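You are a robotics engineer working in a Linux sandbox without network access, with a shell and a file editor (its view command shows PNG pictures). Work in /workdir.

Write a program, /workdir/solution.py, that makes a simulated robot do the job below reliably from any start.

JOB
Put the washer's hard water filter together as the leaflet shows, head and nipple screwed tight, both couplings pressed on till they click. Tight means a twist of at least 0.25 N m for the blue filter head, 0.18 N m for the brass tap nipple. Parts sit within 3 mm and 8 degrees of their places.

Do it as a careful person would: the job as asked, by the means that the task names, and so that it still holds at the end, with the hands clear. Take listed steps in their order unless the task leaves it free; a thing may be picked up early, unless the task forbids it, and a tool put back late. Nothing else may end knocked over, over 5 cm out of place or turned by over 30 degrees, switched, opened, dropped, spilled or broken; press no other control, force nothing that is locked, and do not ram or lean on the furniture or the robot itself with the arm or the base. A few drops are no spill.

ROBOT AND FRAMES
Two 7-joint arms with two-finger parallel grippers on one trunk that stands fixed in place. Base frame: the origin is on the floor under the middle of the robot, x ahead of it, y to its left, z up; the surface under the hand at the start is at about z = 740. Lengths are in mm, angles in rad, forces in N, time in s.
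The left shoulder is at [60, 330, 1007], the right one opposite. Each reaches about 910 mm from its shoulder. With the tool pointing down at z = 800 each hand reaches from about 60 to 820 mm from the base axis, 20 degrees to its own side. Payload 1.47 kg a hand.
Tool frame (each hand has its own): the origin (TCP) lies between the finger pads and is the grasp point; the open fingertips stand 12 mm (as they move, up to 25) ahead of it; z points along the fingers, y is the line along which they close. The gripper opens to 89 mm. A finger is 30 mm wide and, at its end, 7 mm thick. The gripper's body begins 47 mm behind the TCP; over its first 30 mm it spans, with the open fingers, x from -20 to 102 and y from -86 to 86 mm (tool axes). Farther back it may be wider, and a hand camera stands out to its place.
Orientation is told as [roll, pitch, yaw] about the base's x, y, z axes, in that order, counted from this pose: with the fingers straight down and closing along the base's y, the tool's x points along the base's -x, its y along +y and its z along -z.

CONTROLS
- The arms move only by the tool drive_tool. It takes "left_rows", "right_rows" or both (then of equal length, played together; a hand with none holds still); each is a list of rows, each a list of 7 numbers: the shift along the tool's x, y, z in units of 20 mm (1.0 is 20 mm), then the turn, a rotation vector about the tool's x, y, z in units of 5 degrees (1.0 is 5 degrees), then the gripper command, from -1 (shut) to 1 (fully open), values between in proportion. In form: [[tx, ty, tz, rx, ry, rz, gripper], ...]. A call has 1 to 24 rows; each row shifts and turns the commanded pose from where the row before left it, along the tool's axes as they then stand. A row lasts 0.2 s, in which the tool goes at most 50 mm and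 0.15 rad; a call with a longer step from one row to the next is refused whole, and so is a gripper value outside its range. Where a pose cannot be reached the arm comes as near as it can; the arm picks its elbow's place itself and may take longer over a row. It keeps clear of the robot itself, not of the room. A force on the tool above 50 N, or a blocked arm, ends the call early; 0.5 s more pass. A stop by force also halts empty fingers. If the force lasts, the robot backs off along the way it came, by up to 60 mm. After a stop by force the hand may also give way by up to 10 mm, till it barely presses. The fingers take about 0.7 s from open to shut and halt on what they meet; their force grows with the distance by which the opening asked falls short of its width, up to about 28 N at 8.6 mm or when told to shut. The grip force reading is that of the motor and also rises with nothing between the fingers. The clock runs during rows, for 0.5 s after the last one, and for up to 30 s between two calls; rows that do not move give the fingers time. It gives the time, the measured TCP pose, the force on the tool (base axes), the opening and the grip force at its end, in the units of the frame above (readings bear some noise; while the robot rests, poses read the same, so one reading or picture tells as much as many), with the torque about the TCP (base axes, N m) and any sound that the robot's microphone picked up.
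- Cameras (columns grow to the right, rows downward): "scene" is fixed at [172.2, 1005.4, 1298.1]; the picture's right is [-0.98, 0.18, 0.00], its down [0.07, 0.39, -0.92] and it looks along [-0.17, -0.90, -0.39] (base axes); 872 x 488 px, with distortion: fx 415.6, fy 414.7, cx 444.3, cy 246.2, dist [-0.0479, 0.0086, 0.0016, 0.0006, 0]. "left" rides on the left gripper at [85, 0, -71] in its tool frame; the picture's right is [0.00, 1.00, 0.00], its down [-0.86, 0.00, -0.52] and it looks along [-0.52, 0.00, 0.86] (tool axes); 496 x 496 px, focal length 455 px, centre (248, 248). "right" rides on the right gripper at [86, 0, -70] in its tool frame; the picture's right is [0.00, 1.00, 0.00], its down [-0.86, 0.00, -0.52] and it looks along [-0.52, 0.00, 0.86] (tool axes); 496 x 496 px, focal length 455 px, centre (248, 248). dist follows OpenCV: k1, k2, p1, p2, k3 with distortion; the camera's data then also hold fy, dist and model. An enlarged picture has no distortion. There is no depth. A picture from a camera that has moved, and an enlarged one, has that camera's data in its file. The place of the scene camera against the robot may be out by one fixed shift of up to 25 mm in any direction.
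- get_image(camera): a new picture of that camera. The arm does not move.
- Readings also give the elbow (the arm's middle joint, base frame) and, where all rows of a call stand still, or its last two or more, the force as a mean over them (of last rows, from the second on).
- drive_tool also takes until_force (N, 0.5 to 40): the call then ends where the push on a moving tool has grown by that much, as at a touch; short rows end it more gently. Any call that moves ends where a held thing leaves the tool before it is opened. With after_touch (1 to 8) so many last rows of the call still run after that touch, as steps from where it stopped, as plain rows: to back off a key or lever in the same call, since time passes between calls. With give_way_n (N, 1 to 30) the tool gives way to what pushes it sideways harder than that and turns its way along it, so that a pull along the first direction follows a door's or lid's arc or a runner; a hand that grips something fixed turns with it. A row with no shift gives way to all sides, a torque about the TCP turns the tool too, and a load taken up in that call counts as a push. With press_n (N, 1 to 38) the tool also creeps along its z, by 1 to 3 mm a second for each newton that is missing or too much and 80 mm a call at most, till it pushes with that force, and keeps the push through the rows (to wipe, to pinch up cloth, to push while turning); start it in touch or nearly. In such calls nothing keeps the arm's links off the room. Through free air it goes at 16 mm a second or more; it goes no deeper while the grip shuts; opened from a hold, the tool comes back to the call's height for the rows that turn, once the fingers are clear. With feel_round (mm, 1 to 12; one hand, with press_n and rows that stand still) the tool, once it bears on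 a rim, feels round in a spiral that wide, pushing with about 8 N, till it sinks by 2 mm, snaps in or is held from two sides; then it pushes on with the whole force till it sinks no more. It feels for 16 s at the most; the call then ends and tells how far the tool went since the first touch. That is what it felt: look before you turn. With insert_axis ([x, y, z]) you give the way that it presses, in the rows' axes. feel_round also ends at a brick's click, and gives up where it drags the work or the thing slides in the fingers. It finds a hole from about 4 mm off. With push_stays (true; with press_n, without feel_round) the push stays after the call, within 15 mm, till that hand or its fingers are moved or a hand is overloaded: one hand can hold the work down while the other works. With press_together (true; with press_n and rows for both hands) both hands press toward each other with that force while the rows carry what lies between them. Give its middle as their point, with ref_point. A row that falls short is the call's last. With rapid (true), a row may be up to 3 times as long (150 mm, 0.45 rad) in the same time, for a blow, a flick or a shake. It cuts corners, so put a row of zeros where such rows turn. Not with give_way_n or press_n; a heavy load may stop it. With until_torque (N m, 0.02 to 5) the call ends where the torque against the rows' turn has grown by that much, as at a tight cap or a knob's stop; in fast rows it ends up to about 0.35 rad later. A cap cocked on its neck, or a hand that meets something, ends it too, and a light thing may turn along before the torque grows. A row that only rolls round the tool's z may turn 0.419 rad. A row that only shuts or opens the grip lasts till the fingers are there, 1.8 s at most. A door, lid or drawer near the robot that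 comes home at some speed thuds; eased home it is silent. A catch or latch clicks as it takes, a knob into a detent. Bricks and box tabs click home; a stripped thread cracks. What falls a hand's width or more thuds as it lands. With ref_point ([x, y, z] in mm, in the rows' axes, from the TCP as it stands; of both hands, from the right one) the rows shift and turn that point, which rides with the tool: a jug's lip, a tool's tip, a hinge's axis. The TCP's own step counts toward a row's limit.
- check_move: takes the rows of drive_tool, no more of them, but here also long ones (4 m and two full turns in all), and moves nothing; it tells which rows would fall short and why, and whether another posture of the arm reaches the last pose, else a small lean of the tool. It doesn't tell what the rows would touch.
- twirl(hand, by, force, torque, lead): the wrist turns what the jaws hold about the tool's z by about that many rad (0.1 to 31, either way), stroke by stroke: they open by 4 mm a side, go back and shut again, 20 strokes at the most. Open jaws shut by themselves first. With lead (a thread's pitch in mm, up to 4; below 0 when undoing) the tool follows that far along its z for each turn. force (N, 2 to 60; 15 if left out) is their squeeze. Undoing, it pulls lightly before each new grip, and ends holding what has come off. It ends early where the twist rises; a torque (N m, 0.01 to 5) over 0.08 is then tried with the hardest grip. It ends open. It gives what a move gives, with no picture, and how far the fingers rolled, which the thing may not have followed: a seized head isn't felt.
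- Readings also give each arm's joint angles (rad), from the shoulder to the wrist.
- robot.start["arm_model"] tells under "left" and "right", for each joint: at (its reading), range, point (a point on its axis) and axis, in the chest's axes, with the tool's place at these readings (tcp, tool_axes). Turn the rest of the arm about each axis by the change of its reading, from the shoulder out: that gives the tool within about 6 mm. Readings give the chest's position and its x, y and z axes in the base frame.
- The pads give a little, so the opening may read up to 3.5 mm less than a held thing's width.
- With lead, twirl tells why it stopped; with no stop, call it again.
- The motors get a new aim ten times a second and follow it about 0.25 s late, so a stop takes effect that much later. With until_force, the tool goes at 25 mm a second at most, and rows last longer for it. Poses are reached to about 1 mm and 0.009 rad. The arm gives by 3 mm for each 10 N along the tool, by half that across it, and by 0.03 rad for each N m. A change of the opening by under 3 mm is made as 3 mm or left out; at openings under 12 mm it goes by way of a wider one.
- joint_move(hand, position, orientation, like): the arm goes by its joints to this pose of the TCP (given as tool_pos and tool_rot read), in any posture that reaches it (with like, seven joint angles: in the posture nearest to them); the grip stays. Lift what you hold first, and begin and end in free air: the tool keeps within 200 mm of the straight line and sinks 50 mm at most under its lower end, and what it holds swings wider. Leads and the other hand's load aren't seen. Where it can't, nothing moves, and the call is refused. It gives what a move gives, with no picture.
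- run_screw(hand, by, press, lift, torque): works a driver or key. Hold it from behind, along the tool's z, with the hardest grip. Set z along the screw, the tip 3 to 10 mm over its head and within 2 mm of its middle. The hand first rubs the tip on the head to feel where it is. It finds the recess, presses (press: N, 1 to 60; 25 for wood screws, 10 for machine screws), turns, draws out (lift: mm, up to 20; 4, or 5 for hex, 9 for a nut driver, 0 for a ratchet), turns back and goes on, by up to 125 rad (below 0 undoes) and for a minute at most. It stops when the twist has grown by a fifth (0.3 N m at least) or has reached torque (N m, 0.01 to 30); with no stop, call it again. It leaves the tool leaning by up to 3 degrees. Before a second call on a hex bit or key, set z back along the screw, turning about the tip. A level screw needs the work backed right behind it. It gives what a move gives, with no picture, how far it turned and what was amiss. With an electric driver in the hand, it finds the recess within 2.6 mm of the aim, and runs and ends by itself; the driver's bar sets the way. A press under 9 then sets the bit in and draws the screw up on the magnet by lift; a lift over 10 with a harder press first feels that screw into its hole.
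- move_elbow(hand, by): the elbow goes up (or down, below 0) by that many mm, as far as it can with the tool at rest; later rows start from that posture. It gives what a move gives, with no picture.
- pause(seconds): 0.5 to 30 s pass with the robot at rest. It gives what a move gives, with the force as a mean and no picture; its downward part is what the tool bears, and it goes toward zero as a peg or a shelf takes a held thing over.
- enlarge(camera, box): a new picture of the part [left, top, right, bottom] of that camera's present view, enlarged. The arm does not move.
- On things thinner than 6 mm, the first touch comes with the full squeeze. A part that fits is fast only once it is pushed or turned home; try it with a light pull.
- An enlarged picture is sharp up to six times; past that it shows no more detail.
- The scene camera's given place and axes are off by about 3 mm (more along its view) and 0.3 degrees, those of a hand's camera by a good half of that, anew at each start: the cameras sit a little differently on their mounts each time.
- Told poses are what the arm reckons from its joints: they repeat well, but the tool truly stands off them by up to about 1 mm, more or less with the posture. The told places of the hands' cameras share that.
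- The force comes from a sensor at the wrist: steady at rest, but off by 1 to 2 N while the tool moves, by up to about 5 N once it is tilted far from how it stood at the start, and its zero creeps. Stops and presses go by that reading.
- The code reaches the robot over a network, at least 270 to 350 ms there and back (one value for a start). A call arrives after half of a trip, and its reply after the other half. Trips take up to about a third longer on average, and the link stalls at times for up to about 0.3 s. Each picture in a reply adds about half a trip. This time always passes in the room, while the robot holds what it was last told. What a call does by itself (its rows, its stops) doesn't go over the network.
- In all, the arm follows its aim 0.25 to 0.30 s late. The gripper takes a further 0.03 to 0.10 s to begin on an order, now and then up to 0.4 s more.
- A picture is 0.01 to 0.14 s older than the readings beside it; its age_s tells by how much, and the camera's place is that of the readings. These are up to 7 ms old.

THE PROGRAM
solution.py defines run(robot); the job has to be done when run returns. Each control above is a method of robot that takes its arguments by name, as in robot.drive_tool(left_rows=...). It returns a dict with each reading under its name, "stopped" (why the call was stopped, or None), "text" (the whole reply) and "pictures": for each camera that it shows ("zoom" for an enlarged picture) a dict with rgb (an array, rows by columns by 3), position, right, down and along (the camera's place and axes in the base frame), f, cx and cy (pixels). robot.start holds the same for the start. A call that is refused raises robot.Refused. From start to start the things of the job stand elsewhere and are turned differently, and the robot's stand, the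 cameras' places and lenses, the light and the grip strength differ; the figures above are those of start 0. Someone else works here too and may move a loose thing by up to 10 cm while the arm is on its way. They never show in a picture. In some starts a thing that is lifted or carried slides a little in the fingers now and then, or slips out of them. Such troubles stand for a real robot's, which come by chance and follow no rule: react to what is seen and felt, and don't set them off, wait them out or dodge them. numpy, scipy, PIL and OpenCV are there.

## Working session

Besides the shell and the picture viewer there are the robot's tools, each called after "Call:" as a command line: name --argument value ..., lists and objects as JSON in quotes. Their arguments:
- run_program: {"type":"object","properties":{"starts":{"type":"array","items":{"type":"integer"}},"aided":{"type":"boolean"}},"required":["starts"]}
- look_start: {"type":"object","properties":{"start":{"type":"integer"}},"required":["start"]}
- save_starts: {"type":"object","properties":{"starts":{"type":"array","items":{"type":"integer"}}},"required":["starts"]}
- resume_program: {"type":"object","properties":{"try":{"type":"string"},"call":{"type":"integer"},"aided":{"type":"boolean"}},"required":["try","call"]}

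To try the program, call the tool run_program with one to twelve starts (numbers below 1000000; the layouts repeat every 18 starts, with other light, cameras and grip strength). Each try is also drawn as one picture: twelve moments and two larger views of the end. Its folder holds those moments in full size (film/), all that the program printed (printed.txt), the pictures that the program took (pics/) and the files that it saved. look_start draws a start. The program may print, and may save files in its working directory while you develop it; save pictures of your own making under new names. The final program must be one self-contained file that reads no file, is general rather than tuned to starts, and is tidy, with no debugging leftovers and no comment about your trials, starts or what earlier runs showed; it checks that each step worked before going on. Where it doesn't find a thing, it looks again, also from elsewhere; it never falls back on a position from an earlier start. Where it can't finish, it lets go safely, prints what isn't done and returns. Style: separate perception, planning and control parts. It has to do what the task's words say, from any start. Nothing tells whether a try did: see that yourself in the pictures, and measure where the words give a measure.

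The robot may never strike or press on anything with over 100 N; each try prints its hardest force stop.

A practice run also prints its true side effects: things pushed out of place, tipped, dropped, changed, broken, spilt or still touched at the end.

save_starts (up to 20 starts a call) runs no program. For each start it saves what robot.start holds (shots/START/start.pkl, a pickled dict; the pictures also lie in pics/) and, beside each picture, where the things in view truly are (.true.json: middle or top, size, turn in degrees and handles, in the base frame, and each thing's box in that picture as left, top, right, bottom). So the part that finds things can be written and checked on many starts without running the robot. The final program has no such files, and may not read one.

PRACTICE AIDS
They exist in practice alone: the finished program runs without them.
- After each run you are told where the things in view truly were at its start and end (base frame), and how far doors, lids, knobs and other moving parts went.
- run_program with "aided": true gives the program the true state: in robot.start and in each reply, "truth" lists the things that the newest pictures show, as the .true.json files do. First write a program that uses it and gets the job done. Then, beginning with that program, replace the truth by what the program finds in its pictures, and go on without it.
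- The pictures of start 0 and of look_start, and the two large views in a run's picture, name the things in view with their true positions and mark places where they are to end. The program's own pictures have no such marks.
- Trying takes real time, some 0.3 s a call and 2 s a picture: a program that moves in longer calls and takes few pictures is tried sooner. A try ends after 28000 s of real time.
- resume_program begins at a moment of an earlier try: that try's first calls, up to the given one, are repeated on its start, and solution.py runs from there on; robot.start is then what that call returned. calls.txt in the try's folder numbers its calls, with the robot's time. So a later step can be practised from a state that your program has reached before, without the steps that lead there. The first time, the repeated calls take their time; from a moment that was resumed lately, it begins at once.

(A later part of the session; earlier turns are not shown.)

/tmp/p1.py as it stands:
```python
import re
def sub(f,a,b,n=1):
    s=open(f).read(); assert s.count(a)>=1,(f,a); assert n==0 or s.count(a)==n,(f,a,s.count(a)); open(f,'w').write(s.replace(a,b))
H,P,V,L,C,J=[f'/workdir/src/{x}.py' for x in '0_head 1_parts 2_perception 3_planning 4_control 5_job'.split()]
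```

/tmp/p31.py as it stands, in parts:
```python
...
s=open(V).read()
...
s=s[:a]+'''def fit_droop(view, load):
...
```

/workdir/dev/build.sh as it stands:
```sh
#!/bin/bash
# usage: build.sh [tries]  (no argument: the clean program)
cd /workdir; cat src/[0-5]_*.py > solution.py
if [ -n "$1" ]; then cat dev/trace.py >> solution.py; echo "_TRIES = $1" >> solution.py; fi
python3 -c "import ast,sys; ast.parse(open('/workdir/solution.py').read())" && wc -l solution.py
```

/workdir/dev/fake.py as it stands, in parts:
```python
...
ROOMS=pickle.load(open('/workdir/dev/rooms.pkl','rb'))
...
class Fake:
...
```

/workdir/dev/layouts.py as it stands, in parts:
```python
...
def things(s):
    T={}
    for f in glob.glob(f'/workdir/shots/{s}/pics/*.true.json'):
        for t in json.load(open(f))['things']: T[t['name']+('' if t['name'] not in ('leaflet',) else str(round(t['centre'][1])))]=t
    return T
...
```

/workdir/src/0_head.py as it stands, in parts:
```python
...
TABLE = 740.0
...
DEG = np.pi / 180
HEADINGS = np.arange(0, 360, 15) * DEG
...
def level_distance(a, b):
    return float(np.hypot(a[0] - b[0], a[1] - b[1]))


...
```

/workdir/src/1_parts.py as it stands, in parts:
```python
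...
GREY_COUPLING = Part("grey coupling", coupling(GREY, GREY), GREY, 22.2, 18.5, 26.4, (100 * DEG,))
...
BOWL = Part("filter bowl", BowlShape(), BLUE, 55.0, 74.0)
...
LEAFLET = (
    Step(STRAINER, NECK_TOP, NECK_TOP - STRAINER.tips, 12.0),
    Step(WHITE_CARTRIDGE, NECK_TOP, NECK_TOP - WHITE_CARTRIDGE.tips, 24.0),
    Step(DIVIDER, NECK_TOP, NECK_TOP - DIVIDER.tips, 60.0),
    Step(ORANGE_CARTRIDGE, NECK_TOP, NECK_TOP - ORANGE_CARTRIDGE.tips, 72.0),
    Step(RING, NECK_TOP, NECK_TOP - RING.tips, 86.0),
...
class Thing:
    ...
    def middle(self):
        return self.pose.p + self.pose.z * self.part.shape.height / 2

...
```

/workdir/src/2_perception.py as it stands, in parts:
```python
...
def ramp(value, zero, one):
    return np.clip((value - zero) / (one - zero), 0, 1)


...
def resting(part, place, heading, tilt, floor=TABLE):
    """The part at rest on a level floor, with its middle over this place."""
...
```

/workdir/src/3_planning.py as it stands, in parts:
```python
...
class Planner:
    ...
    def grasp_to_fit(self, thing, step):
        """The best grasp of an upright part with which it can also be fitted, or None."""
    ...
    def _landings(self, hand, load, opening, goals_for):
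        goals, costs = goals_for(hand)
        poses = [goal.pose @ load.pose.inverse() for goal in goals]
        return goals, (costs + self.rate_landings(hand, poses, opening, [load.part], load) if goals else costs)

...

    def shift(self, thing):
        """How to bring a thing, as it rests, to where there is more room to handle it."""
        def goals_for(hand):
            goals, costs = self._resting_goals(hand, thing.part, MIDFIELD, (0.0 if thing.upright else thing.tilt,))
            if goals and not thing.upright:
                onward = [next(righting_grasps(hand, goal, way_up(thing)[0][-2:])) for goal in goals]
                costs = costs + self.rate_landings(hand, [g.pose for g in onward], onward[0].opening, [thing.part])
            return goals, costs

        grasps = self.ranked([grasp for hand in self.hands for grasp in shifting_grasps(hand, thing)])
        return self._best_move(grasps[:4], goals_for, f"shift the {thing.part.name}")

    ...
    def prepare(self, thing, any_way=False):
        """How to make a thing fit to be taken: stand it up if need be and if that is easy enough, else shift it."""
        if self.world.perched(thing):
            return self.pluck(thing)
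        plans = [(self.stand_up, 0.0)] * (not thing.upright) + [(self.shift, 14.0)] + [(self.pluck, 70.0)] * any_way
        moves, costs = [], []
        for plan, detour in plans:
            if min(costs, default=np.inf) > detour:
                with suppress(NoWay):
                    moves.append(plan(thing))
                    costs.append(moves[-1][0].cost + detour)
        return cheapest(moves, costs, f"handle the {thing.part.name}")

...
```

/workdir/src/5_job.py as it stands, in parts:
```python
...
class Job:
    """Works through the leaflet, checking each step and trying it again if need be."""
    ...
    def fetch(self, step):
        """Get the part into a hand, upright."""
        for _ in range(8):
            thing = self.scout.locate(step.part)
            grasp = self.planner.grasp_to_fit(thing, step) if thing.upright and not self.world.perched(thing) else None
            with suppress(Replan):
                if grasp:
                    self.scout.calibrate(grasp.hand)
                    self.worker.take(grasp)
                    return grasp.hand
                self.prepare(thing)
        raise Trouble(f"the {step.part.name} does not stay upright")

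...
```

```bash
cd /workdir && grep -n "MIDFIELD\|LEAFLET_LEAN" src/*.py; sed -n 126,220p src/3_planning.py; sed -n 373,435p src/3_planning.py; sed -n 583,624p src/3_planning.py; sed -n 494,562p src/2_perception.py
```

```text
src/2_perception.py:501:    LEAFLET_LEAN = 29 * DEG  # taken a little steep, to leave room for the hand's camera
src/2_perception.py:549:        leaflet = ((self.behind(points) - points[..., 0]) * np.cos(self.LEAFLET_LEAN)
src/2_perception.py:550:                   + (points[..., 2] - TABLE) * np.sin(self.LEAFLET_LEAN))
src/3_planning.py:13:MIDFIELD = np.array([470.0, -100.0, TABLE])
src/3_planning.py:544:            goals, costs = self._resting_goals(hand, thing.part, MIDFIELD, (0.0 if thing.upright else thing.tilt,))

@dataclass
class World:
    """What is believed: the room, the loose things and what has been fitted so far."""

    room: Room = field(default_factory=Room)
    things: dict = field(default_factory=dict)
    fitted: dict = field(default_factory=dict)  # the height of each fitted part's origin
    fast: set = field(default_factory=set)  # the parts that were felt to get tight or heard to click
    last_seen: dict = field(default_factory=dict)
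    uneven: list = field(default_factory=list)  # posts round places where nothing more is to be set down
    rest: np.ndarray = None  # where the ring's wooden rest stands
    station: np.ndarray = None  # where the spigot was when the bowl was found to be well placed

    def forget(self, part):
        self.last_seen[part] = self.things.pop(part).middle

    def displaced_by(self, thing):
        """The small parts that are believed to be where this thing has turned up, unless it rests on one."""
        return [other for part, other in self.things.items() if part not in (thing.part, BOWL, RING)
                and any(level_distance(other.middle, post) < post[2] for post in self.posts_of(thing))
                and not thing.propped]

    def shift_bowl(self, by):
        self.things[BOWL] = replace(self.things[BOWL], pose=self.things[BOWL].pose.shifted(at_height(by, 0.0)))

    def seat(self, part, height):
        """The part upright at this height over its place in the filter."""
        bowl = self.things[BOWL].pose
        aside = SPIGOT_PLACE if part in (GREY_COUPLING, SPIGOT) else 0.0
        return Thing(part, bowl @ Pose(np.array([aside, 0.0, height]), np.eye(3)))

    @property
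    def spigot(self):
        return self.seat(SPIGOT, BASE_HEIGHT)

    def landmark(self, part=None):
        """What shows best where this part's seat is."""
        if part is GREY_COUPLING:
            return self.spigot
        for top in (NIPPLE, HEAD):
            if top in self.fitted:
                return self.seat(top, self.fitted[top])
        return self.seat(ROD, ROD_HEIGHT)

    def posts_of(self, thing, ignore=()):
        """Upright cylinders (x, y, radius, top) that contain the thing."""
        shape = thing.part.shape
        if thing.part is not BOWL:
            ends = [thing.pose.p + thing.pose.z * shape.height * k for k in (0.25, 0.75)]
            lying = np.hypot(*thing.pose.z[:2])
            top = thing.middle[2] + shape.height / 2 * abs(thing.pose.z[2]) + shape.radius * lying
            radius = REST_RADIUS if thing.part is RING and thing.raised else shape.radius + 3 * lying
            return [(*end[:2], radius, top) for end in ends]
        spans = [(x, 31.0, BASE_HEIGHT) for x in (-5.0, 20.0, 45.0)]
        spans += [(0.0, 28.0, NECK_TOP), (SPIGOT_PLACE, 7.0, SPIGOT_TOP)]
        spans += [(SPIGOT_PLACE * (part is GREY_COUPLING), part.shape.radius, height + part.shape.height)
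                  for part, height in self.fitted.items() if part not in ignore]
        tops = thing.pose.apply([(x, 0.0, top) for x, _, top in spans])
        return [(x, y, span[1], top) for (x, y, top), span in zip(tops, spans)]

    def posts(self, ignore=()):
        posts = [post for part, thing in self.things.items() if part not in ignore
                 for post in self.posts_of(thing, ignore)]
        if BOWL not in self.things and BOWL in self.last_seen:
            posts.append((*self.last_seen[BOWL][:2], 130.0, TABLE + 185))
        if self.rest is not None:
            posts.append((*self.rest[:2], REST_RADIUS, TABLE + REST_HEIGHT))
        if PROPS in ignore or RING in ignore and RING in self.things and self.things[RING].raised:
            posts = [post for post in posts if post[3] > PROP_TOP]
        return np.array(posts + self.room.clutter).reshape(-1, 4)

    def floor_under(self, thing):
        """The top of the low thing on which this one lies, or else of the table."""
        return max((top for *place, radius, top in self.posts([thing.part])
                    if top <= PROP_TOP and level_distance(thing.middle, place) < radius), default=TABLE)

    def perched(self, thing):
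        """Whether a small part has to be taken off some other thing before it can be handled as usual."""
        return thing.propped or thing.part is not RING and self.floor_under(thing) > TABLE

    def neighbours(self, part):
        """The loose parts close round this one, the nearest first."""
        gaps = {other: level_distance(thing.middle, self.things[part].middle) - other.shape.radius
                for other, thing in self.things.items() if other not in (part, BOWL)}
        return [self.things[other] for other in sorted(gaps, key=gaps.get) if gaps[other] < 60]

    def room_at(self, places, ignore=()):
        """How much bare table there is round each place."""
        posts = np.vstack([self.posts(ignore), *self.uneven])
        gaps = np.linalg.norm(places[:, None, :2] - posts[:, :2], axis=2) - posts[:, 2]
        return np.minimum(gaps.min(1, initial=np.inf), self.room.inset(places) - 15)


@dataclass(frozen=True)
class Planner:
    """Chooses poses and routes that the arms reach and that keep clear of everything."""

    def __init__(self, world, hands):
        self.world, self.hands = world, hands
        self.dead_ends = []  # hands and poses that have not worked

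    def elbow_room(self, hand, angles):
        """How far the arm, without its hand, keeps from the wall and the leaflet in each posture."""
        centres, radii = hand.arm.balls(angles)
        return (self.world.room.clearance(centres) - radii)[:, :-3].min(1)

    def clearance(self, hand, angles, opening, poses=None, load=None, ignore=(), landing=False):
        """The least gap round hand, load and arm in each posture.

        Goal `poses` count on the other arm being parked. In a `landing` fingers and load may come to the table.
        """
        other = next(h for h in self.hands if h is not hand)
        places, frames = hand.arm.forward(angles)[:2]
        if poses is not None:
            places, frames = np.array([pose.p for pose in poses]), np.array([pose.R for pose in poses])
        fingers, body = hand_points(round(opening))
        carried = load.pose.apply(outline_points(load.part)) if load else np.zeros((0, 3))
        points = places[:, None] + np.vstack([body, fingers, carried]) @ frames.transpose(0, 2, 1)
        centres, radii = hand.arm.balls(angles)
        its_centres, its_radii = other.arm.balls(other.joints[None] if poses is None else other.arm.parked)
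        between = np.linalg.norm(centres[:, :, None] - its_centres, axis=3) - radii[:, None] - its_radii
        centres, radii = centres[:, :-3], radii[:-3]
        gaps = [points[:, :len(body) if landing else None, 2] - TABLE, self.world.room.clearance(points),
                centres[..., 2] - TABLE - radii, between.min(2) - ARMS_APART,
                ARM_GAP_WORTH * self.elbow_room(hand, angles)[:, None]]
        lowest = points[..., 2].min(0)
        for x, y, radius, top in self.world.posts(ignore):
            low = points[:, lowest < top + 40]
            beside, above = np.hypot(low[..., 0] - x, low[..., 1] - y) - radius, low[..., 2] - top
            gaps.append(np.where((beside > 0) & (above > 0), np.hypot(beside, above), np.maximum(beside, above)))
            beside, above = np.hypot(centres[..., 0] - x, centres[..., 1] - y), np.maximum(centres[..., 2] - top, 0)
            gaps.append(np.hypot(beside, above) - radii - radius)
        return np.min([gap.min(1, initial=np.inf) for gap in gaps], 0)

    def rate(self, hand, poses, opening, least=3.0, **surroundings):
        """How awkward each pose is for the hand: inf where it is out of reach or has too little room."""
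        angles, costs = hand.arm.solve(poses)
        places, frames = np.array([pose.p for pose in poses]), np.array([pose.R for pose in poses])
        costs += 6 * ramp(-hand.arm.side * places[:, 1], 180, 380) + 10 * ramp(angles[:, 0], 1.05, 1.3)
        for end in (pose for its_hand, pose in self.dead_ends if its_hand is hand):
            costs += 25 * ((np.linalg.norm(places - end.p, axis=1) < 40) & (np.sum(frames * end.R, (1, 2)) > 2.6))
        some = np.flatnonzero(np.isfinite(costs))
        if len(some):
            gaps = self.clearance(hand, angles[some], opening, [poses[i] for i in some], **surroundings)
            costs[some] += np.where(gaps < least, np.inf, 12 * np.exp(-np.maximum(gaps, 0) / 11))
        return costs

    def rate_landings(self, hand, poses, opening, ignore=(), load=None):
        """As `rate`, for poses to which the hand comes along its fingers."""
        costs = self.rate(hand, poses, opening, ignore=ignore, load=load, landing=True)
        for distance, least in ((STANDOFF / 2, 3.0), (STANDOFF, 8.0)):
            some = np.flatnonzero(np.isfinite(costs))
            if len(some):
                standoffs = [backed_off(poses[i], distance) for i in some]
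                costs[some] += 0.3 * self.rate(hand, standoffs, opening, least, ignore=ignore)
        return costs


    @staticmethod
    def hold_pose(bowl):
        """Where the left hand pinches the base, leaning in over the spigot."""
        axes = tool_axes(heading_of(bowl.R[:, 0]), 37 * DEG)
        return fingers_at(bowl.apply([55.0, 0.0, 2.0]) - FINGER_HALF_WIDTH * axes[:, 0], axes, 2 * BASE_HALF_WIDTH)

    def rate_stations(self, bowls):
        """How awkward the job would be with the bowl at each of these poses."""
        left = self.hands[0]
        gone = [BOWL] + [step.part for step in LEAFLET[:4]] + [HEAD]
        costs = self.rate_landings(left, [self.hold_pose(bowl) for bowl in bowls], HOLD_OPENING, gone)
        costs += np.array([4 * abs(wrap(heading_of(bowl.R[:, 0]) - 80 * DEG)) ** 2 for bowl in bowls])
        for hand, height in zip(self.hands, (220.0, 290.0)):
            over = [Pose(bowl.p + height * UP, tool_axes(heading_of(bowl.p - hand.arm.shoulder))) for bowl in bowls]
            angles, awkward = hand.arm.solve(over)
            costs += awkward + 15 * ramp(self.elbow_room(hand, angles), 12, -8)
            costs += [3 * ramp(level_distance(bowl.p, hand.arm.shoulder), 540, 660) for bowl in bowls]
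        axis, toe = (self.world.room_at(np.array([bowl.apply([x, 0, 0]) for bowl in bowls]), [BOWL]) for x in (0, 45))
        costs += 8 * ramp(axis, 105, 45) ** 2 + 2 * ramp(toe, 70, 40)
        return np.where(np.minimum(axis, toe) < 42, np.inf, costs)

    def move_to_station(self, elsewhere=False):
        """How to bring the bowl to where both hands can work on it; None if it is well placed and may stay."""
        bowl = self.world.things[BOWL]
        places = self._places(20.0)
        places = places[(self.world.room_at(places, [BOWL]) > 42) & (places[:, 1] > -220)]
        stations = [Pose(place, tilted(heading * DEG)) for place in places for heading in (55, 75, 95)]
        costs = self.rate_stations([bowl.pose] + stations)
        if elsewhere:
            costs[1:] += [20 * ramp(level_distance(station.p, bowl.pose.p), 170, 100) for station in stations]
        elif costs[0] < costs.min() + 3 and not bowl.propped:
            return None
        costs = costs[1:] + 0.004 * np.array([level_distance(station.p, bowl.pose.p) for station in stations])
        best = np.argsort(costs)[:25]
        higher = 24.0 if HEAD in self.world.fast else 0.0
        leans = (40, 50) if NIPPLE in self.world.fitted else (0, -8, 8, -25, 25)
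        grasps = self.ranked([grasp for hand, lean in product(self.hands, leans)
                              for grasp in top_grasps(hand, bowl, lean * DEG, higher)])
        goals = [Thing(BOWL, stations[i]) for i in best]
        return self._best_move(grasps[:14], lambda _: (goals, costs[best]), "move the bowl")



class Room:
    """The table as the pictures show it: its near edge, the wall at its right and what stands on it."""

    CELL = 5.0
    XS, YS = np.arange(150, 1000, CELL), np.arange(-750, 460, CELL)
    LEAFLET_LEAN = 29 * DEG  # taken a little steep, to leave room for the hand's camera

    def __init__(self):
        self.cells = np.stack(np.broadcast_arrays(self.XS[:, None], self.YS, TABLE), -1)
        self.colours = []
        self.near, self.wall, self.doubt = 250.0, -490.0, 90.0
        self.back = np.full(len(self.YS), 2000.0)
        self.clutter = []

    def add(self, view):
        pixels = view.project(self.cells).astype(np.float32)
        colour = cv2.remap(cv2.blur(view.rgb, (3, 3)), pixels[..., 0], pixels[..., 1], cv2.INTER_LINEAR)
        self.colours.append(np.where(view.shows(self.cells)[..., None], colour, np.nan))

    @staticmethod
    def _rise(places, layers, within):
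        """Where, along the first axis of the layers, the values rise most."""
        steps = np.ma.masked_invalid(np.concatenate([layer[3:] - layer[:-3] for layer in layers], 1))
        rises = np.ma.median(steps, axis=1).filled(0.0) * (steps.count(1) > 20)
        middles = (places[3:] + places[:-3]) / 2
        return float(middles[np.argmax(np.convolve(rises, np.ones(3), "same") * within(middles))])

    def measure(self, things):
        """Work out the bounds; every thing that was found lies inside them."""
        places = np.array([thing.middle[:2] for thing in things])
        self.doubt = 5.0
        light = [np.log(colour[:, self.YS > -450, 0] + 5) for colour in self.colours]
        self.near = self._rise(self.XS, light, lambda x: x < places[:, 0].min() - 15)
        warmth = [np.log((colour[..., 1] + 5) / (colour[..., 2] + 5))[self.XS > self.near + 20].T
                  for colour in self.colours]
        self.wall = self._rise(self.YS, warmth, lambda y: y < places[:, 1].min() - 15)
        wood = np.max([paint_maps(np.nan_to_num(colour))[WOOD] for colour in self.colours], 0)
        seen = np.any([np.isfinite(colour[..., 0]) for colour in self.colours], 0)
        apart = np.linalg.norm(self.cells[:, :, None, :2] - places, axis=-1).min(-1)
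        other = (wood < 0.35) & seen & (apart > 45) & (self.XS[:, None] > self.near + 25) & (self.YS > self.wall + 30)
        solid = ndimage.binary_closing(other, np.ones((3, 3))) | ~seen
        large = other & ndimage.binary_opening(solid, np.ones((14, 14)))
        large = ndimage.binary_opening(large, np.ones((3, 14)))
        self.back = ndimage.minimum_filter1d(np.where(large, self.XS[:, None], 2000.0).min(0), 13)
        small = ndimage.binary_opening(other & (apart > 110) & (self.XS[:, None] < self.back - 20), np.ones((3, 3)))
        self.clutter = [(*self.cells[box].mean((0, 1))[:2], self.CELL * np.hypot(*small[box].shape) / 2, TABLE + 40)
                        for box in ndimage.find_objects(ndimage.label(small)[0])]

    def behind(self, points):
        return np.interp(points[..., 1], self.YS, self.back)

    def clearance(self, points):
        """Distance to the wall, or to the leaflet that leans back from its foot."""
        leaflet = ((self.behind(points) - points[..., 0]) * np.cos(self.LEAFLET_LEAN)
                   + (points[..., 2] - TABLE) * np.sin(self.LEAFLET_LEAN))
        return np.minimum(points[..., 1] - self.wall, leaflet)

    def holds(self, point):
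        """Whether a part may lie here."""
        return self.inset(point) > -self.doubt and point[0] < min(self.behind(point) - 8, 830) and point[1] < 400

    def inset(self, points):
        """How far inside the table's bounds the points lie."""
        x, y = points[..., 0], points[..., 1]
        return np.minimum.reduce([x - self.near, y - self.wall, self.behind(points) - x])
```

```bash
cd /workdir && python3 - <<'E'
from PIL import Image, ImageDraw
import glob,os,json
d='runs/066_start365/pics'
fs=[d+'/'+n+'.png' for n in '005_left 021_right 031_right 036_right 167_left 423_right 628_left 632_right'.split()]
W=400
im=Image.new('RGB',(W*4,W*2))
for i,f in enumerate(fs):
    p=Image.open(f).convert('RGB').resize((W,W))
    ImageDraw.Draw(p).text((3,3),os.path.basename(f),fill=(255,255,0))
    im.paste(p,((i%4)*W,(i//4)*W))
    print(f,open(f[:-3]+'json').read())
im.save('/tmp/m365b.png')
for n in (416,424,428,434,443,445,450,459,464): print(n,open(f'{d}/{n}_zoom.json').read())
E
```

```text
runs/066_start365/pics/005_left.png {"position": [273.4, 108.6, 1252.1], "right": [-0.0903, 0.9959, -0.0028], "down": [0.9093, 0.0835, 0.4076], "along": [0.4061, 0.0342, -0.9132], "f": 455.4, "cx": 248.0, "cy": 248.0, "age_s": 0.034}
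runs/066_start365/pics/021_right.png {"position": [253.8, -110.8, 1251.3], "right": [0.0897, 0.996, 0.0014], "down": [0.9092, -0.0824, 0.4082], "along": [0.4066, -0.0354, -0.9129], "f": 455.4, "cx": 248.0, "cy": 248.0, "age_s": 0.047}
runs/066_start365/pics/031_right.png {"position": [242.3, -297.0, 1251.9], "right": [0.4989, 0.8666, 0.0033], "down": [0.7913, -0.4572, 0.406], "along": [0.3534, -0.2, -0.9138], "f": 455.4, "cx": 248.0, "cy": 248.0, "age_s": 0.044}
runs/066_start365/pics/036_right.png {"position": [440.4, -242.2, 1251.9], "right": [0.2569, 0.9665, 0.003], "down": [0.884, -0.2363, 0.4033], "along": [0.3905, -0.1009, -0.915], "f": 455.4, "cx": 248.0, "cy": 248.0, "age_s": 0.05}
runs/066_start365/pics/167_left.png {"position": [513.5, 207.7, 1116.2], "right": [-0.2608, 0.9654, 0.0038], "down": [0.9073, 0.2438, 0.3425], "along": [0.3296, 0.0928, -0.9395], "f": 455.4, "cx": 248.0, "cy": 248.0, "age_s": 0.029}
runs/066_start365/pics/423_right.png {"position": [471.2, -416.7, 1115.8], "right": [-0.2602, 0.9655, 0.0034], "down": [0.9063, 0.2431, 0.3457], "along": [0.3329, 0.093, -0.9384], "f": 455.4, "cx": 248.0, "cy": 248.0, "age_s": 0.048}
runs/066_start365/pics/628_left.png {"position": [273.1, 109.2, 1251.4], "right": [-0.0906, 0.9959, 0.0019], "down": [0.9089, 0.0819, 0.4089], "along": [0.4071, 0.0387, -0.9126], "f": 455.4, "cx": 248.0, "cy": 248.0, "age_s": 0.025}
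runs/066_start365/pics/632_right.png {"position": [253.5, -110.9, 1251.7], "right": [0.0848, 0.9964, 0.0003], "down": [0.9106, -0.0777, 0.406], "along": [0.4045, -0.0341, -0.9139], "f": 455.4, "cx": 248.0, "cy": 248.0, "age_s": 0.054}
416 {"position": [600.5, -305.0, 836.1], "right": [0.9998, 0.0225, -0.0045], "down": [0.0177, -0.6307, 0.7759], "along": [0.0146, -0.7757, -0.6309], "f": 974.9, "cx": 249.0, "cy": -2.4, "age_s": 0.047}
424 {"position": [471.3, -416.6, 1115.9], "right": [-0.2609, 0.9653, 0.0034], "down": [0.9061, 0.2437, 0.3458], "along": [0.333, 0.0933, -0.9383], "f": 1990.2, "cx": 368.2, "cy": 279.7, "age_s": 0.048}
428 {"position": [635.0, -286.5, 897.2], "right": [0.9588, -0.2841, -0.0029], "down": [-0.212, -0.7222, 0.6583], "along": [-0.1892, -0.6306, -0.7527], "f": 1139.7, "cx": 249.4, "cy": 269.5, "age_s": 0.03}
434 {"position": [627.9, -298.8, 851.3], "right": [0.967, -0.2549, -0.0002], "down": [-0.1918, -0.7282, 0.6579], "along": [-0.1678, -0.6361, -0.7531], "f": 944.8, "cx": 248.9, "cy": -18.5, "age_s": 0.052}
443 {"position": [686.5, -299.2, 897.5], "right": [0.4999, -0.8661, -0.0037], "down": [-0.6505, -0.3784, 0.6585], "along": [-0.5717, -0.3268, -0.7526], "f": 1144.9, "cx": 248.6, "cy": 270.0, "age_s": 0.054}
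445 {"position": [690.9, -263.3, 841.5], "right": [0.7238, -0.69, 0.0025], "down": [-0.2816, -0.2921, 0.9139], "along": [-0.6299, -0.6623, -0.4058], "f": 1093.9, "cx": 249.8, "cy": 350.9, "age_s": 0.031}
450 {"position": [663.0, -295.1, 808.3], "right": [0.7114, -0.7027, 0.0024], "down": [-0.2864, -0.2868, 0.9142], "along": [-0.6417, -0.6511, -0.4053], "f": 876.2, "cx": 249.0, "cy": 84.1, "age_s": 0.042}
459 {"position": [640.3, -294.1, 929.5], "right": [0.7046, -0.7097, -0.0021], "down": [-0.6076, -0.6047, 0.5149], "along": [-0.3667, -0.3614, -0.8572], "f": 1121.0, "cx": 244.3, "cy": 324.4, "age_s": 0.036}
464 {"position": [640.9, -291.2, 882.0], "right": [0.7074, -0.7068, -0.0017], "down": [-0.6053, -0.6071, 0.5148], "along": [-0.365, -0.3632, -0.8573], "f": 909.4, "cx": 248.9, "cy": 55.7, "age_s": 0.044}
```

View /tmp/m365b.png

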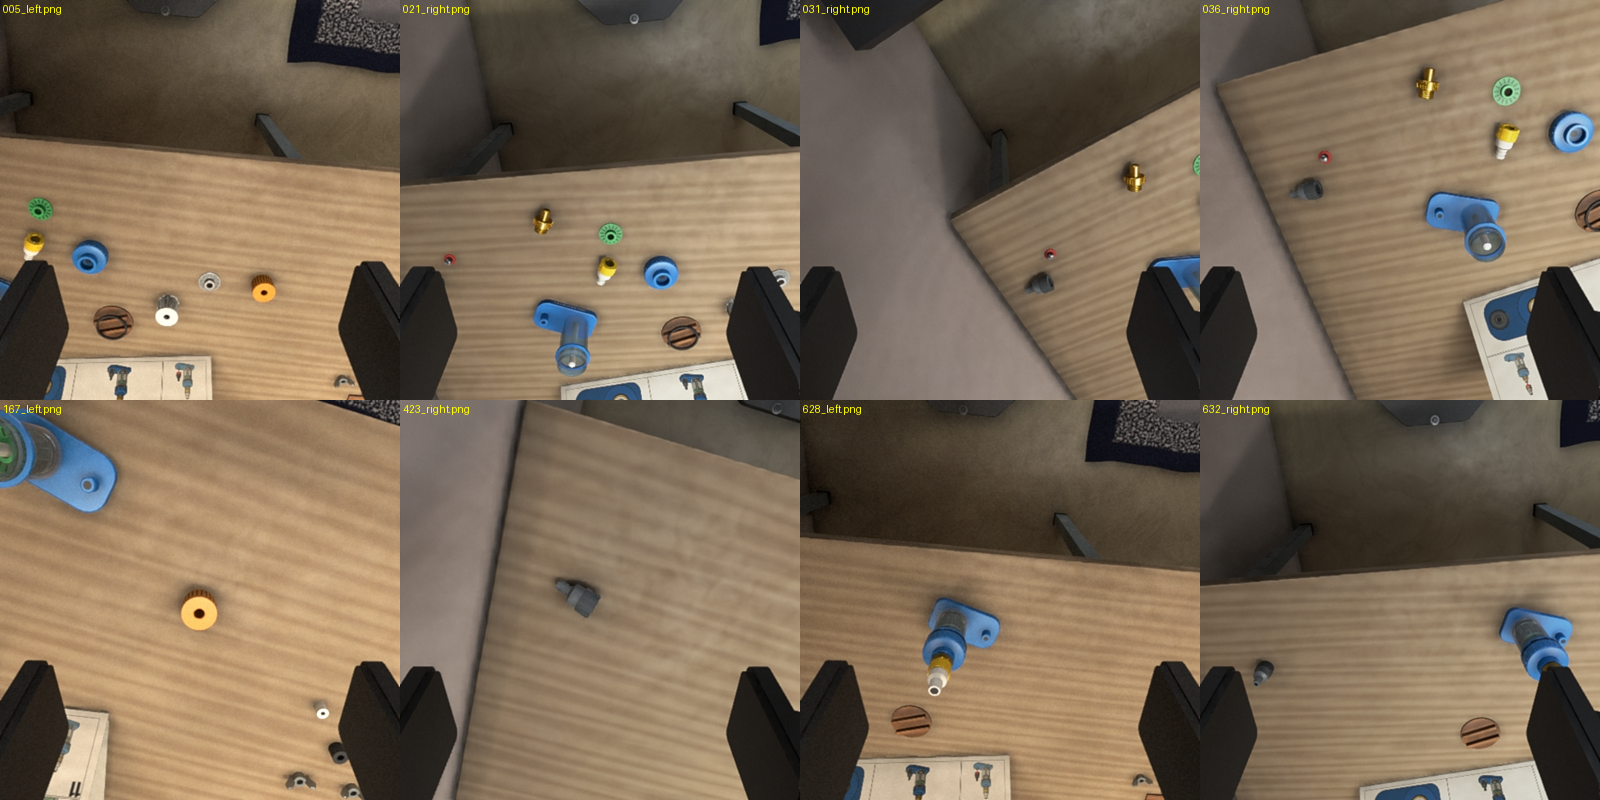

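```bash
cd /workdir && cat > dev/livelock.py <<'E'
import sys; sys.argv=['x']
exec(open('/workdir/dev/fake.py').read().split("if __name__")[0])
rob=Fake(5); job=Job(rob); W=job.world; P=job.planner; r=W.room
r.near,r.wall,r.back,r.clutter=ROOMS[5]; r.doubt=5
print('room',r.near,r.wall,np.unique(r.back)[:5],r.clutter)
for near in (r.near,r.near+10):
  r.near=near
  for hd in (72,75):
    W.things={BOWL:resting(BOWL,np.array([538.,60,740]),hd*DEG,0)}
    W.fitted={s.part:s.home for s in LEAFLET[:-1]}; W.rest=np.array([680.,20,753])
    step=LEAFLET[-1]
    W.things[GREY_COUPLING]=t=resting(GREY_COUPLING,np.array([580.,-358,740]),0,0)
    for i in range(3):
        t0=time.time(); g=P.grasp_to_fit(t,step)
        if g: print(near,hd,'fit from',t.middle,g.hand.side,round(g.cost)); break
        g,gf=P.prepare(t) if 'step' not in P.prepare.__code__.co_varnames else P.prepare(t,step)
        goals,costs=P._landings(g.hand,g.load,g.opening,gf)
        print(near,hd,'no fit from',t.middle,'-> shift',g.hand.side,goals[int(np.argmin(costs))].middle,[tuple(x.middle[:2].astype(int).tolist()) for x in goals[::len(HEADINGS[::2])]],f'{time.time()-t0:.1f}s')
        W.things[GREY_COUPLING]=t=goals[int(np.argmin(costs))]
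E
python3 dev/livelock.py
```

```text
room 427.5 -492.5 [830. 835. 840. 845. 850.] []
427.5 72 no fit from [ 580. -358.  763.] -> shift right [ 600. -220.  763.] [(600, -220), (600, -300), (600, -140), (540, -180), (660, -260)] 0.6s
427.5 72 fit from [ 600. -220.  763.] left 17
427.5 75 no fit from [ 580. -358.  763.] -> shift right [ 600. -220.  763.] [(600, -220), (600, -300), (600, -140), (540, -180), (660, -260)] 0.6s
427.5 75 fit from [ 600. -220.  763.] left 17
437.5 72 no fit from [ 580. -358.  763.] -> shift right [ 600. -220.  763.] [(600, -220), (600, -300), (600, -140), (660, -260), (660, -180)] 0.6s
437.5 72 fit from [ 600. -220.  763.] left 17
437.5 75 no fit from [ 580. -358.  763.] -> shift right [ 600. -220.  763.] [(600, -220), (600, -300), (600, -140), (660, -260), (660, -180)] 0.6s
437.5 75 fit from [ 600. -220.  763.] left 17
```

```bash
cd /workdir && cat > dev/livelock.py <<'E'
import sys; sys.argv=['x']
exec(open('/workdir/dev/fake.py').read().split("if __name__")[0])
rob=Fake(5); job=Job(rob); W=job.world; P=job.planner; r=W.room
r.near,r.wall,r.back,r.clutter=ROOMS[5]; r.doubt=5; back=r.back.copy()
for near,db,un in product((427.5,440),(0,-40,-70,-100),(None,(600,-300),(600,-220))):
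    r.near=near; r.back=back+db; W.uneven=[(*un,36.,TABLE)] if un else []
    W.things={BOWL:resting(BOWL,np.array([538.,60,740]),73*DEG,0)}
    W.fitted={s.part:s.home for s in LEAFLET[:-1]}; W.rest=np.array([680.,20,753])
    step=LEAFLET[-1]
    W.things[GREY_COUPLING]=t=resting(GREY_COUPLING,np.array([580.,-358,740]),0,0)
    out=[]; t0=time.time()
    for i in range(3):
        g=P.grasp_to_fit(t,step)
        if g: out.append(f'fit {g.hand.side} {g.cost:.0f}'); break
        g,gf=P.prepare(t) if 'step' not in P.prepare.__code__.co_varnames else P.prepare(t,step)
        goals,costs=P._landings(g.hand,g.load,g.opening,gf)
        W.things[GREY_COUPLING]=t=goals[int(np.argmin(costs))]; out.append(f'{g.hand.side[0]}->{t.middle[:2]}')
    print(near,db,un,out,f'{time.time()-t0:.1f}s',flush=True)
E
python3 dev/livelock.py; grep -n "prepare\|\.shift(" src/*.py
```

```text
427.5 0 None ['r->[ 600. -220.]', 'fit left 17'] 0.9s
427.5 0 (600, -300) ['r->[ 600. -160.]', 'fit left 12'] 0.8s
427.5 0 (600, -220) ['r->[ 580. -340.]', 'r->[ 580. -340.]', 'r->[ 580. -340.]'] 1.7s
427.5 -40 None ['r->[ 600. -220.]', 'fit left 17'] 0.8s
427.5 -40 (600, -300) ['r->[ 600. -160.]', 'fit left 12'] 0.8s
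427.5 -40 (600, -220) ['r->[ 580. -340.]', 'r->[ 580. -340.]', 'r->[ 580. -340.]'] 1.7s
427.5 -70 None ['r->[ 600. -220.]', 'fit left 17'] 0.8s
427.5 -70 (600, -300) ['r->[ 600. -160.]', 'fit left 12'] 0.8s
427.5 -70 (600, -220) ['r->[ 580. -340.]', 'r->[ 580. -340.]', 'r->[ 580. -340.]'] 1.7s
427.5 -100 None ['r->[ 600. -280.]', 'r->[ 600. -280.]', 'r->[ 600. -280.]'] 1.7s
427.5 -100 (600, -300) ['r->[ 580. -160.]', 'fit left 11'] 0.8s
427.5 -100 (600, -220) ['r->[ 580. -340.]', 'r->[ 580. -340.]', 'r->[ 580. -340.]'] 1.7s
440 0 None ['r->[ 600. -220.]', 'fit left 17'] 0.8s
440 0 (600, -300) ['r->[ 600. -160.]', 'fit left 12'] 0.8s
440 0 (600, -220) ['r->[ 640. -100.]', 'fit left 12'] 0.8s
440 -40 None ['r->[ 600. -220.]', 'fit left 17'] 0.8s
440 -40 (600, -300) ['r->[ 600. -160.]', 'fit left 12'] 0.8s
440 -40 (600, -220) ['r->[ 640. -100.]', 'fit left 12'] 0.8s
440 -70 None ['r->[ 600. -220.]', 'fit left 17'] 0.8s
440 -70 (600, -300) ['r->[ 600. -160.]', 'fit left 12'] 0.8s
440 -70 (600, -220) ['r->[ 600. -340.]', 'r->[ 600. -340.]', 'r->[ 600. -340.]'] 1.7s
440 -100 None ['r->[ 600. -220.]', 'fit left 17'] 0.8s
440 -100 (600, -300) ['r->[ 600. -160.]', 'fit left 12'] 0.8s
440 -100 (600, -220) ['r->[ 600. -340.]', 'r->[ 600. -340.]', 'r->[ 600. -340.]'] 1.7s
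src/3_planning.py:563:    def prepare(self, thing, any_way=False):
src/5_job.py:61:                self.worker.move(*self.planner.shift(neighbour))
src/5_job.py:74:    def prepare(self, thing):
src/5_job.py:77:            grasp, goals_for = self.planner.prepare(thing, any_way=self.fetches[thing.part] >= self.PATIENCE)
src/5_job.py:95:                self.prepare(thing)
```

```bash
cd /workdir && python3 - <<'E'
exec(open('/tmp/p1.py').read())
sub(L,'''    def shift(self, thing):
        """How to bring a thing, as it rests, to where there is more room to handle it."""
        def goals_for(hand):
''','''    def shift(self, thing, step=None):
        """How to bring a thing, as it rests, to where it is easier to stand up or to take for this step."""
        @lru_cache
        def fitting_cost(x, y):
            place = np.array([x, y, TABLE])
            grasp = self.grasp_to_fit(resting(thing.part, place, 0.0, 0.0), step)
            return (grasp.cost if grasp else 100.0) + 50 * ramp(level_distance(place, thing.middle), 70, 30)

        def goals_for(hand):
''')
sub(L,'''onward[0].opening, [thing.part])
            return goals, costs
''','''onward[0].opening, [thing.part])
            elif step:
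                costs = costs + [fitting_cost(*goal.middle[:2].round()) for goal in goals]
            return goals, costs
''')
sub(L,'''    def prepare(self, thing, any_way=False):''','''    def prepare(self, thing, step, any_way=False):''')
sub(L,'''        plans = [(self.stand_up, 0.0)] * (not thing.upright) + [(self.shift, 14.0)] + [(self.pluck, 70.0)] * any_way
''','''        plans = [(self.stand_up, 0.0)] * (not thing.upright) + [(partial(self.shift, step=step), 14.0)]
        plans += [(self.pluck, 70.0)] * any_way
''')
sub(J,'''    def prepare(self, thing):
''','''    def prepare(self, thing, step):
''')
sub(J,'''self.planner.prepare(thing, any_way=''','''self.planner.prepare(thing, step, any_way=''')
sub(J,'''                self.prepare(thing)
''','''                self.prepare(thing, step)
''')
E
grep -n "functools" src/0_head.py; sed -i 's/^from functools import \(.*\)$/from functools import \1/' src/0_head.py; sed -n 1,45p src/0_head.py; sed -n 13,18p src/2_perception.py
```

```text
9:from functools import cached_property, lru_cache
"""Put the washer's hard water filter together, in the order of its leaflet.

Sections: geometry, the parts, perception, planning, control, the job.
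Lengths are in mm and angles in rad; places are in the base frame unless said otherwise.
"""
from collections import Counter
from contextlib import suppress
from dataclasses import dataclass, field, replace
from functools import cached_property, lru_cache
from itertools import cycle, islice, product
from operator import attrgetter

import cv2
import numpy as np
from scipy import ndimage
from scipy.optimize import least_squares
from scipy.spatial.transform import Rotation

# =====================================================================================
# Geometry
# =====================================================================================

TABLE = 740.0
UP = np.array([0.0, 0.0, 1.0])
TOOL_DOWN = np.diag([-1.0, 1.0, -1.0])
DEG = np.pi / 180
HEADINGS = np.arange(0, 360, 15) * DEG
LONGEST_AT = 18.08  # the opening at which the fingers reach farthest


class Trouble(Exception):
    """Something did not go as planned; the step may be tried again."""


class NoWay(Trouble):
    """The planner finds no way to do it."""


class Hidden(Trouble):
    """What marks a seat does not show in the picture."""


class Replan(Trouble):
    """A close look showed a thing otherwise than it was planned for."""

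def ramp(value, zero, one):
    return np.clip((value - zero) / (one - zero), 0, 1)


def band(value, low, high, soft):
    return ramp(value, low - soft, low) * ramp(value, high + soft, high)
```

```bash
cd /workdir && sed -i 's/^from functools import cached_property, lru_cache$/from functools import cached_property, lru_cache, partial/' src/0_head.py && sed -i 's/does not stay upright")/could not be got ready to take")/' src/5_job.py && awk 'length>120' src/*.py; nproc; (python3 dev/livelock.py > /tmp/ll.txt 2>&1 &) ; for r in "range(0,6)" "range(6,12)" "range(12,18)"; do (python3 dev/fake.py "$r" 1 > "/tmp/fk_$r.txt" 2>&1 &) ; done; sleep 75; cat /tmp/ll.txt; cut -c1-330 /tmp/fk_range*
```

```text
2
427.5 0 None ['r->[ 600. -140.]', 'fit left 12'] 4.3s
427.5 0 (600, -300) ['r->[ 600. -160.]', 'fit left 12'] 4.3s
427.5 0 (600, -220) ['r->[ 560. -100.]', 'fit left 11'] 4.3s
427.5 -40 None ['r->[ 600. -140.]', 'fit left 12'] 4.3s
427.5 -40 (600, -300) ['r->[ 600. -160.]', 'fit left 12'] 4.4s
427.5 -40 (600, -220) ['r->[ 560. -100.]', 'fit left 11'] 4.3s
427.5 -70 None ['r->[ 600. -140.]', 'fit left 12'] 4.3s
427.5 -70 (600, -300) ['r->[ 540. -120.]', 'fit left 11'] 4.4s
427.5 -70 (600, -220) ['r->[ 600. -100.]', 'fit left 11'] 4.4s
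427.5 -100 None ['r->[ 580. -120.]', 'fit left 11'] 4.5s
427.5 -100 (600, -300) ['r->[ 580. -160.]', 'fit left 11'] 4.5s
427.5 -100 (600, -220) ['r->[ 580. -100.]', 'fit left 11'] 4.6s
440 0 None ['r->[ 600. -140.]', 'fit left 12'] 4.4s
440 0 (600, -300) ['r->[ 600. -160.]', 'fit left 12'] 4.4s
440 0 (600, -220) ['r->[ 640. -100.]', 'fit left 12'] 4.3s
440 -40 None ['r->[ 600. -140.]', 'fit left 12'] 4.4s
0 OK  17s jm91 room7 st[520.  60.]75 bowl:r0/5 stee:l0/0 whit:r0/4 gree:l6/6 oran:r0/1 seal:l0/0 head:r0/0 scre:r0/1 tap:r35/4 tap:r0/2 yell:r35/4 yell:r0/2 grey:r45/15 grey:r0/16 grey:l12/12 
1 OK  12s jm83 room6 st[420. -40.]75 bowl:l0/3 stee:r0/0 whit:l0/2 gree:r6/5 oran:r0/0 seal:l0/0 head:l0/1 scre:r0/0 tap:r50/4 tap:r0/3 yell:r30/7 yell:r0/2 grey:l60/13 grey:r12/11 
2 OK  14s jm87 room7 st[440. 120.]75 bowl:r0/5 stee:r0/1 whit:r0/1 gree:r0/1 oran:l0/0 seal:l0/0 head:r0/0 scre:l0/0 tap:r20/3 tap:r55/2 tap:l0/0 yell:r35/4 yell:r0/2 grey:l30/6 grey:l12/13 
3 OK  12s jm84 room7 st[360.  20.]75 bowl:r0/8 stee:r0/2 whit:r0/0 gree:r0/1 oran:l0/1 seal:l0/0 head:l0/2 scre:r0/3 tap:r25/4 tap:r0/1 yell:r25/7 yell:r0/1 grey:r50/13 grey:r12/11 
4 OK  15s jm82 room7 st[540.  60.]75 bowl:r0/7 stee:r0/0 whit:r0/2 gree:r0/0 oran:r0/2 seal:r0/0 head:r0/3 scre:r0/0 tap:r10/3 tap:r55/2 tap:r0/0 yell:l0/3 yell:l30/4 yell:l0/0 grey:l30/5 grey:l12/11 
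12 OK  14s jm85 room7 st[440. 140.]75 bowl:r0/6 stee:l0/0 whit:r0/0 gree:l0/1 oran:r0/1 seal:l0/0 head:r0/3 scre:r6/5 tap:r10/10 tap:r55/3 tap:r0/1 yell:r30/4 yell:r0/1 grey:l30/5 grey:l12/12 
13 OK  14s jm87 room8 st[400. 120.]75 bowl:r0/5 stee:l0/0 whit:r0/0 gree:r0/3 oran:r12/6 seal:l0/0 head:l0/1 scre:r0/1 tap:r10/4 tap:r55/2 tap:l0/1 yell:r10/6 yell:r35/4 yell:r0/1 grey:r50/12 grey:r12/15 
14 OK  14s jm85 room7 st[440.  80.]75 bowl:l0/4 stee:r0/4 whit:l0/2 gree:l0/1 oran:l0/0 seal:l0/0 head:r0/0 scre:r0/1 tap:r25/12 tap:l0/0 yell:r35/4 yell:r0/2 grey:l30/15 grey:l12/13 
15 OK  13s jm87 room7 st[440.  80.]75 bowl:r0/4 stee:l0/1 whit:l0/1 gree:l0/2 oran:r0/0 seal:l0/0 head:l0/1 scre:r0/3 tap:r25/8 tap:r0/1 yell:r35/4 yell:r0/2 grey:r10/4 grey:r50/4 grey:l12/13 
16 OK  14s jm89 room6 st[360. 180.]75 bowl:r0/7 stee:l0/3 whit:r0/1 gree:l0/2 oran:l0/0 seal:r0/0 head:l0/1 scre:r12/6 tap:r22/10 tap:r55/2 tap:r0/1 yell:r35/4 yell:r0/3 grey:l55/6 grey:l18/14 
6 OK  14s jm87 room7 st[480.  40.]75 bowl:r0/5 stee:l0/1 whit:r0/0 gree:l0/1 oran:l0/0 seal:l0/3 head:r0/0 scre:l0/1 tap:r35/3 tap:r0/1 yell:r0/3 yell:r30/3 yell:r0/0 grey:r45/16 grey:r12/13 
7 OK  14s jm96 room7 st[440. -60.]75 bowl:r0/5 stee:l0/1 whit:l0/0 gree:r0/1 oran:r0/0 seal:l0/4 head:r0/0 scre:l0/4 tap:r20/5 tap:r55/3 tap:r0/0 yell:r30/4 yell:r0/1 grey:r30/4 grey:r55/3 grey:r12/11 
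8 OK  15s jm91 room7 st[ 500. -120.]75 bowl:l0/5 stee:r0/0 whit:r0/0 gree:r0/2 oran:r0/0 seal:l0/0 head:r0/0 scre:r0/2 tap:r10/5 tap:r55/2 tap:r0/0 yell:r10/3 yell:r55/4 yell:r0/0 grey:r10/5 grey:r35/4 grey:r12/11 
9 OK  14s jm82 room7 st[380. 180.]75 bowl:r0/8 stee:r0/2 whit:l0/1 gree:r0/3 oran:l0/0 seal:l0/0 head:r0/1 scre:r0/1 tap:r30/4 tap:l0/0 yell:l30/5 yell:l0/0 grey:l50/5 grey:l12/13 
10 OK  13s jm95 room7 st[ 440. -140.]75 bowl:l0/9 stee:r0/0 whit:l0/1 gree:l0/2 oran:l0/0 seal:r0/0 head:r0/0 scre:r0/0 tap:r25/4 tap:r0/0 yell:r30/5 yell:r0/0 grey:r26/13 grey:r30/3 grey:r12/11 
```

```bash
cd /workdir && while pgrep -f "dev/fake.py|dev/livelock.py" >/dev/null; do sleep 2; done; tail -8 /tmp/ll.txt; cat /tmp/fk_range* | cut -c1-40 | awk '{print $1,$2}' | tr '\n' ';'; echo; dev/build.sh; python3 -m pyflakes solution.py 2>&1 | head; diff bak/solution_clean_f.py solution.py
```

```text
440 -40 (600, -300) ['r->[ 600. -160.]', 'fit left 12'] 4.5s
440 -40 (600, -220) ['r->[ 640. -100.]', 'fit left 12'] 4.2s
440 -70 None ['r->[ 600. -140.]', 'fit left 12'] 4.1s
440 -70 (600, -300) ['r->[ 600. -160.]', 'fit left 12'] 2.1s
440 -70 (600, -220) ['r->[ 620. -100.]', 'fit left 11'] 2.0s
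440 -100 None ['r->[ 600. -140.]', 'fit left 12'] 2.0s
440 -100 (600, -300) ['r->[ 540. -120.]', 'fit left 11'] 2.0s
440 -100 (600, -220) ['r->[ 600. -100.]', 'fit left 11'] 2.0s
0 OK;1 OK;2 OK;3 OK;4 OK;5 OK;12 OK;13 OK;14 OK;15 OK;16 OK;17 OK;6 OK;7 OK;8 OK;9 OK;10 OK;11 OK;
2565 solution.py
python3.13: No module named pyflakes
9c9
< from functools import cached_property, lru_cache
---
> from functools import cached_property, lru_cache, partial
1533,1534c1533,1540
<     def shift(self, thing):
<         """How to bring a thing, as it rests, to where there is more room to handle it."""
---
>     def shift(self, thing, step=None):
>         """How to bring a thing, as it rests, to where it is easier to stand up or to take for this step."""
>         @lru_cache
>         def fitting_cost(x, y):
>             place = np.array([x, y, TABLE])
>             grasp = self.grasp_to_fit(resting(thing.part, place, 0.0, 0.0), step)
>             return (grasp.cost if grasp else 100.0) + 50 * ramp(level_distance(place, thing.middle), 70, 30)
> 
1539a1546,1547
>             elif step:
>                 costs = costs + [fitting_cost(*goal.middle[:2].round()) for goal in goals]
1555c1563
<     def prepare(self, thing, any_way=False):
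---
>     def prepare(self, thing, step, any_way=False):
1559c1567,1568
<         plans = [(self.stand_up, 0.0)] * (not thing.upright) + [(self.shift, 14.0)] + [(self.pluck, 70.0)] * any_way
---
>         plans = [(self.stand_up, 0.0)] * (not thing.upright) + [(partial(self.shift, step=step), 14.0)]
>         plans += [(self.pluck, 70.0)] * any_way
2455c2464
<     def prepare(self, thing):
---
>     def prepare(self, thing, step):
2458c2467
<             grasp, goals_for = self.planner.prepare(thing, any_way=self.fetches[thing.part] >= self.PATIENCE)
---
>             grasp, goals_for = self.planner.prepare(thing, step, any_way=self.fetches[thing.part] >= self.PATIENCE)
2476,2477c2485,2486
<                 self.prepare(thing)
<         raise Trouble(f"the {step.part.name} does not stay upright")
---
>                 self.prepare(thing, step)
>         raise Trouble(f"the {step.part.name} could not be got ready to take")
```

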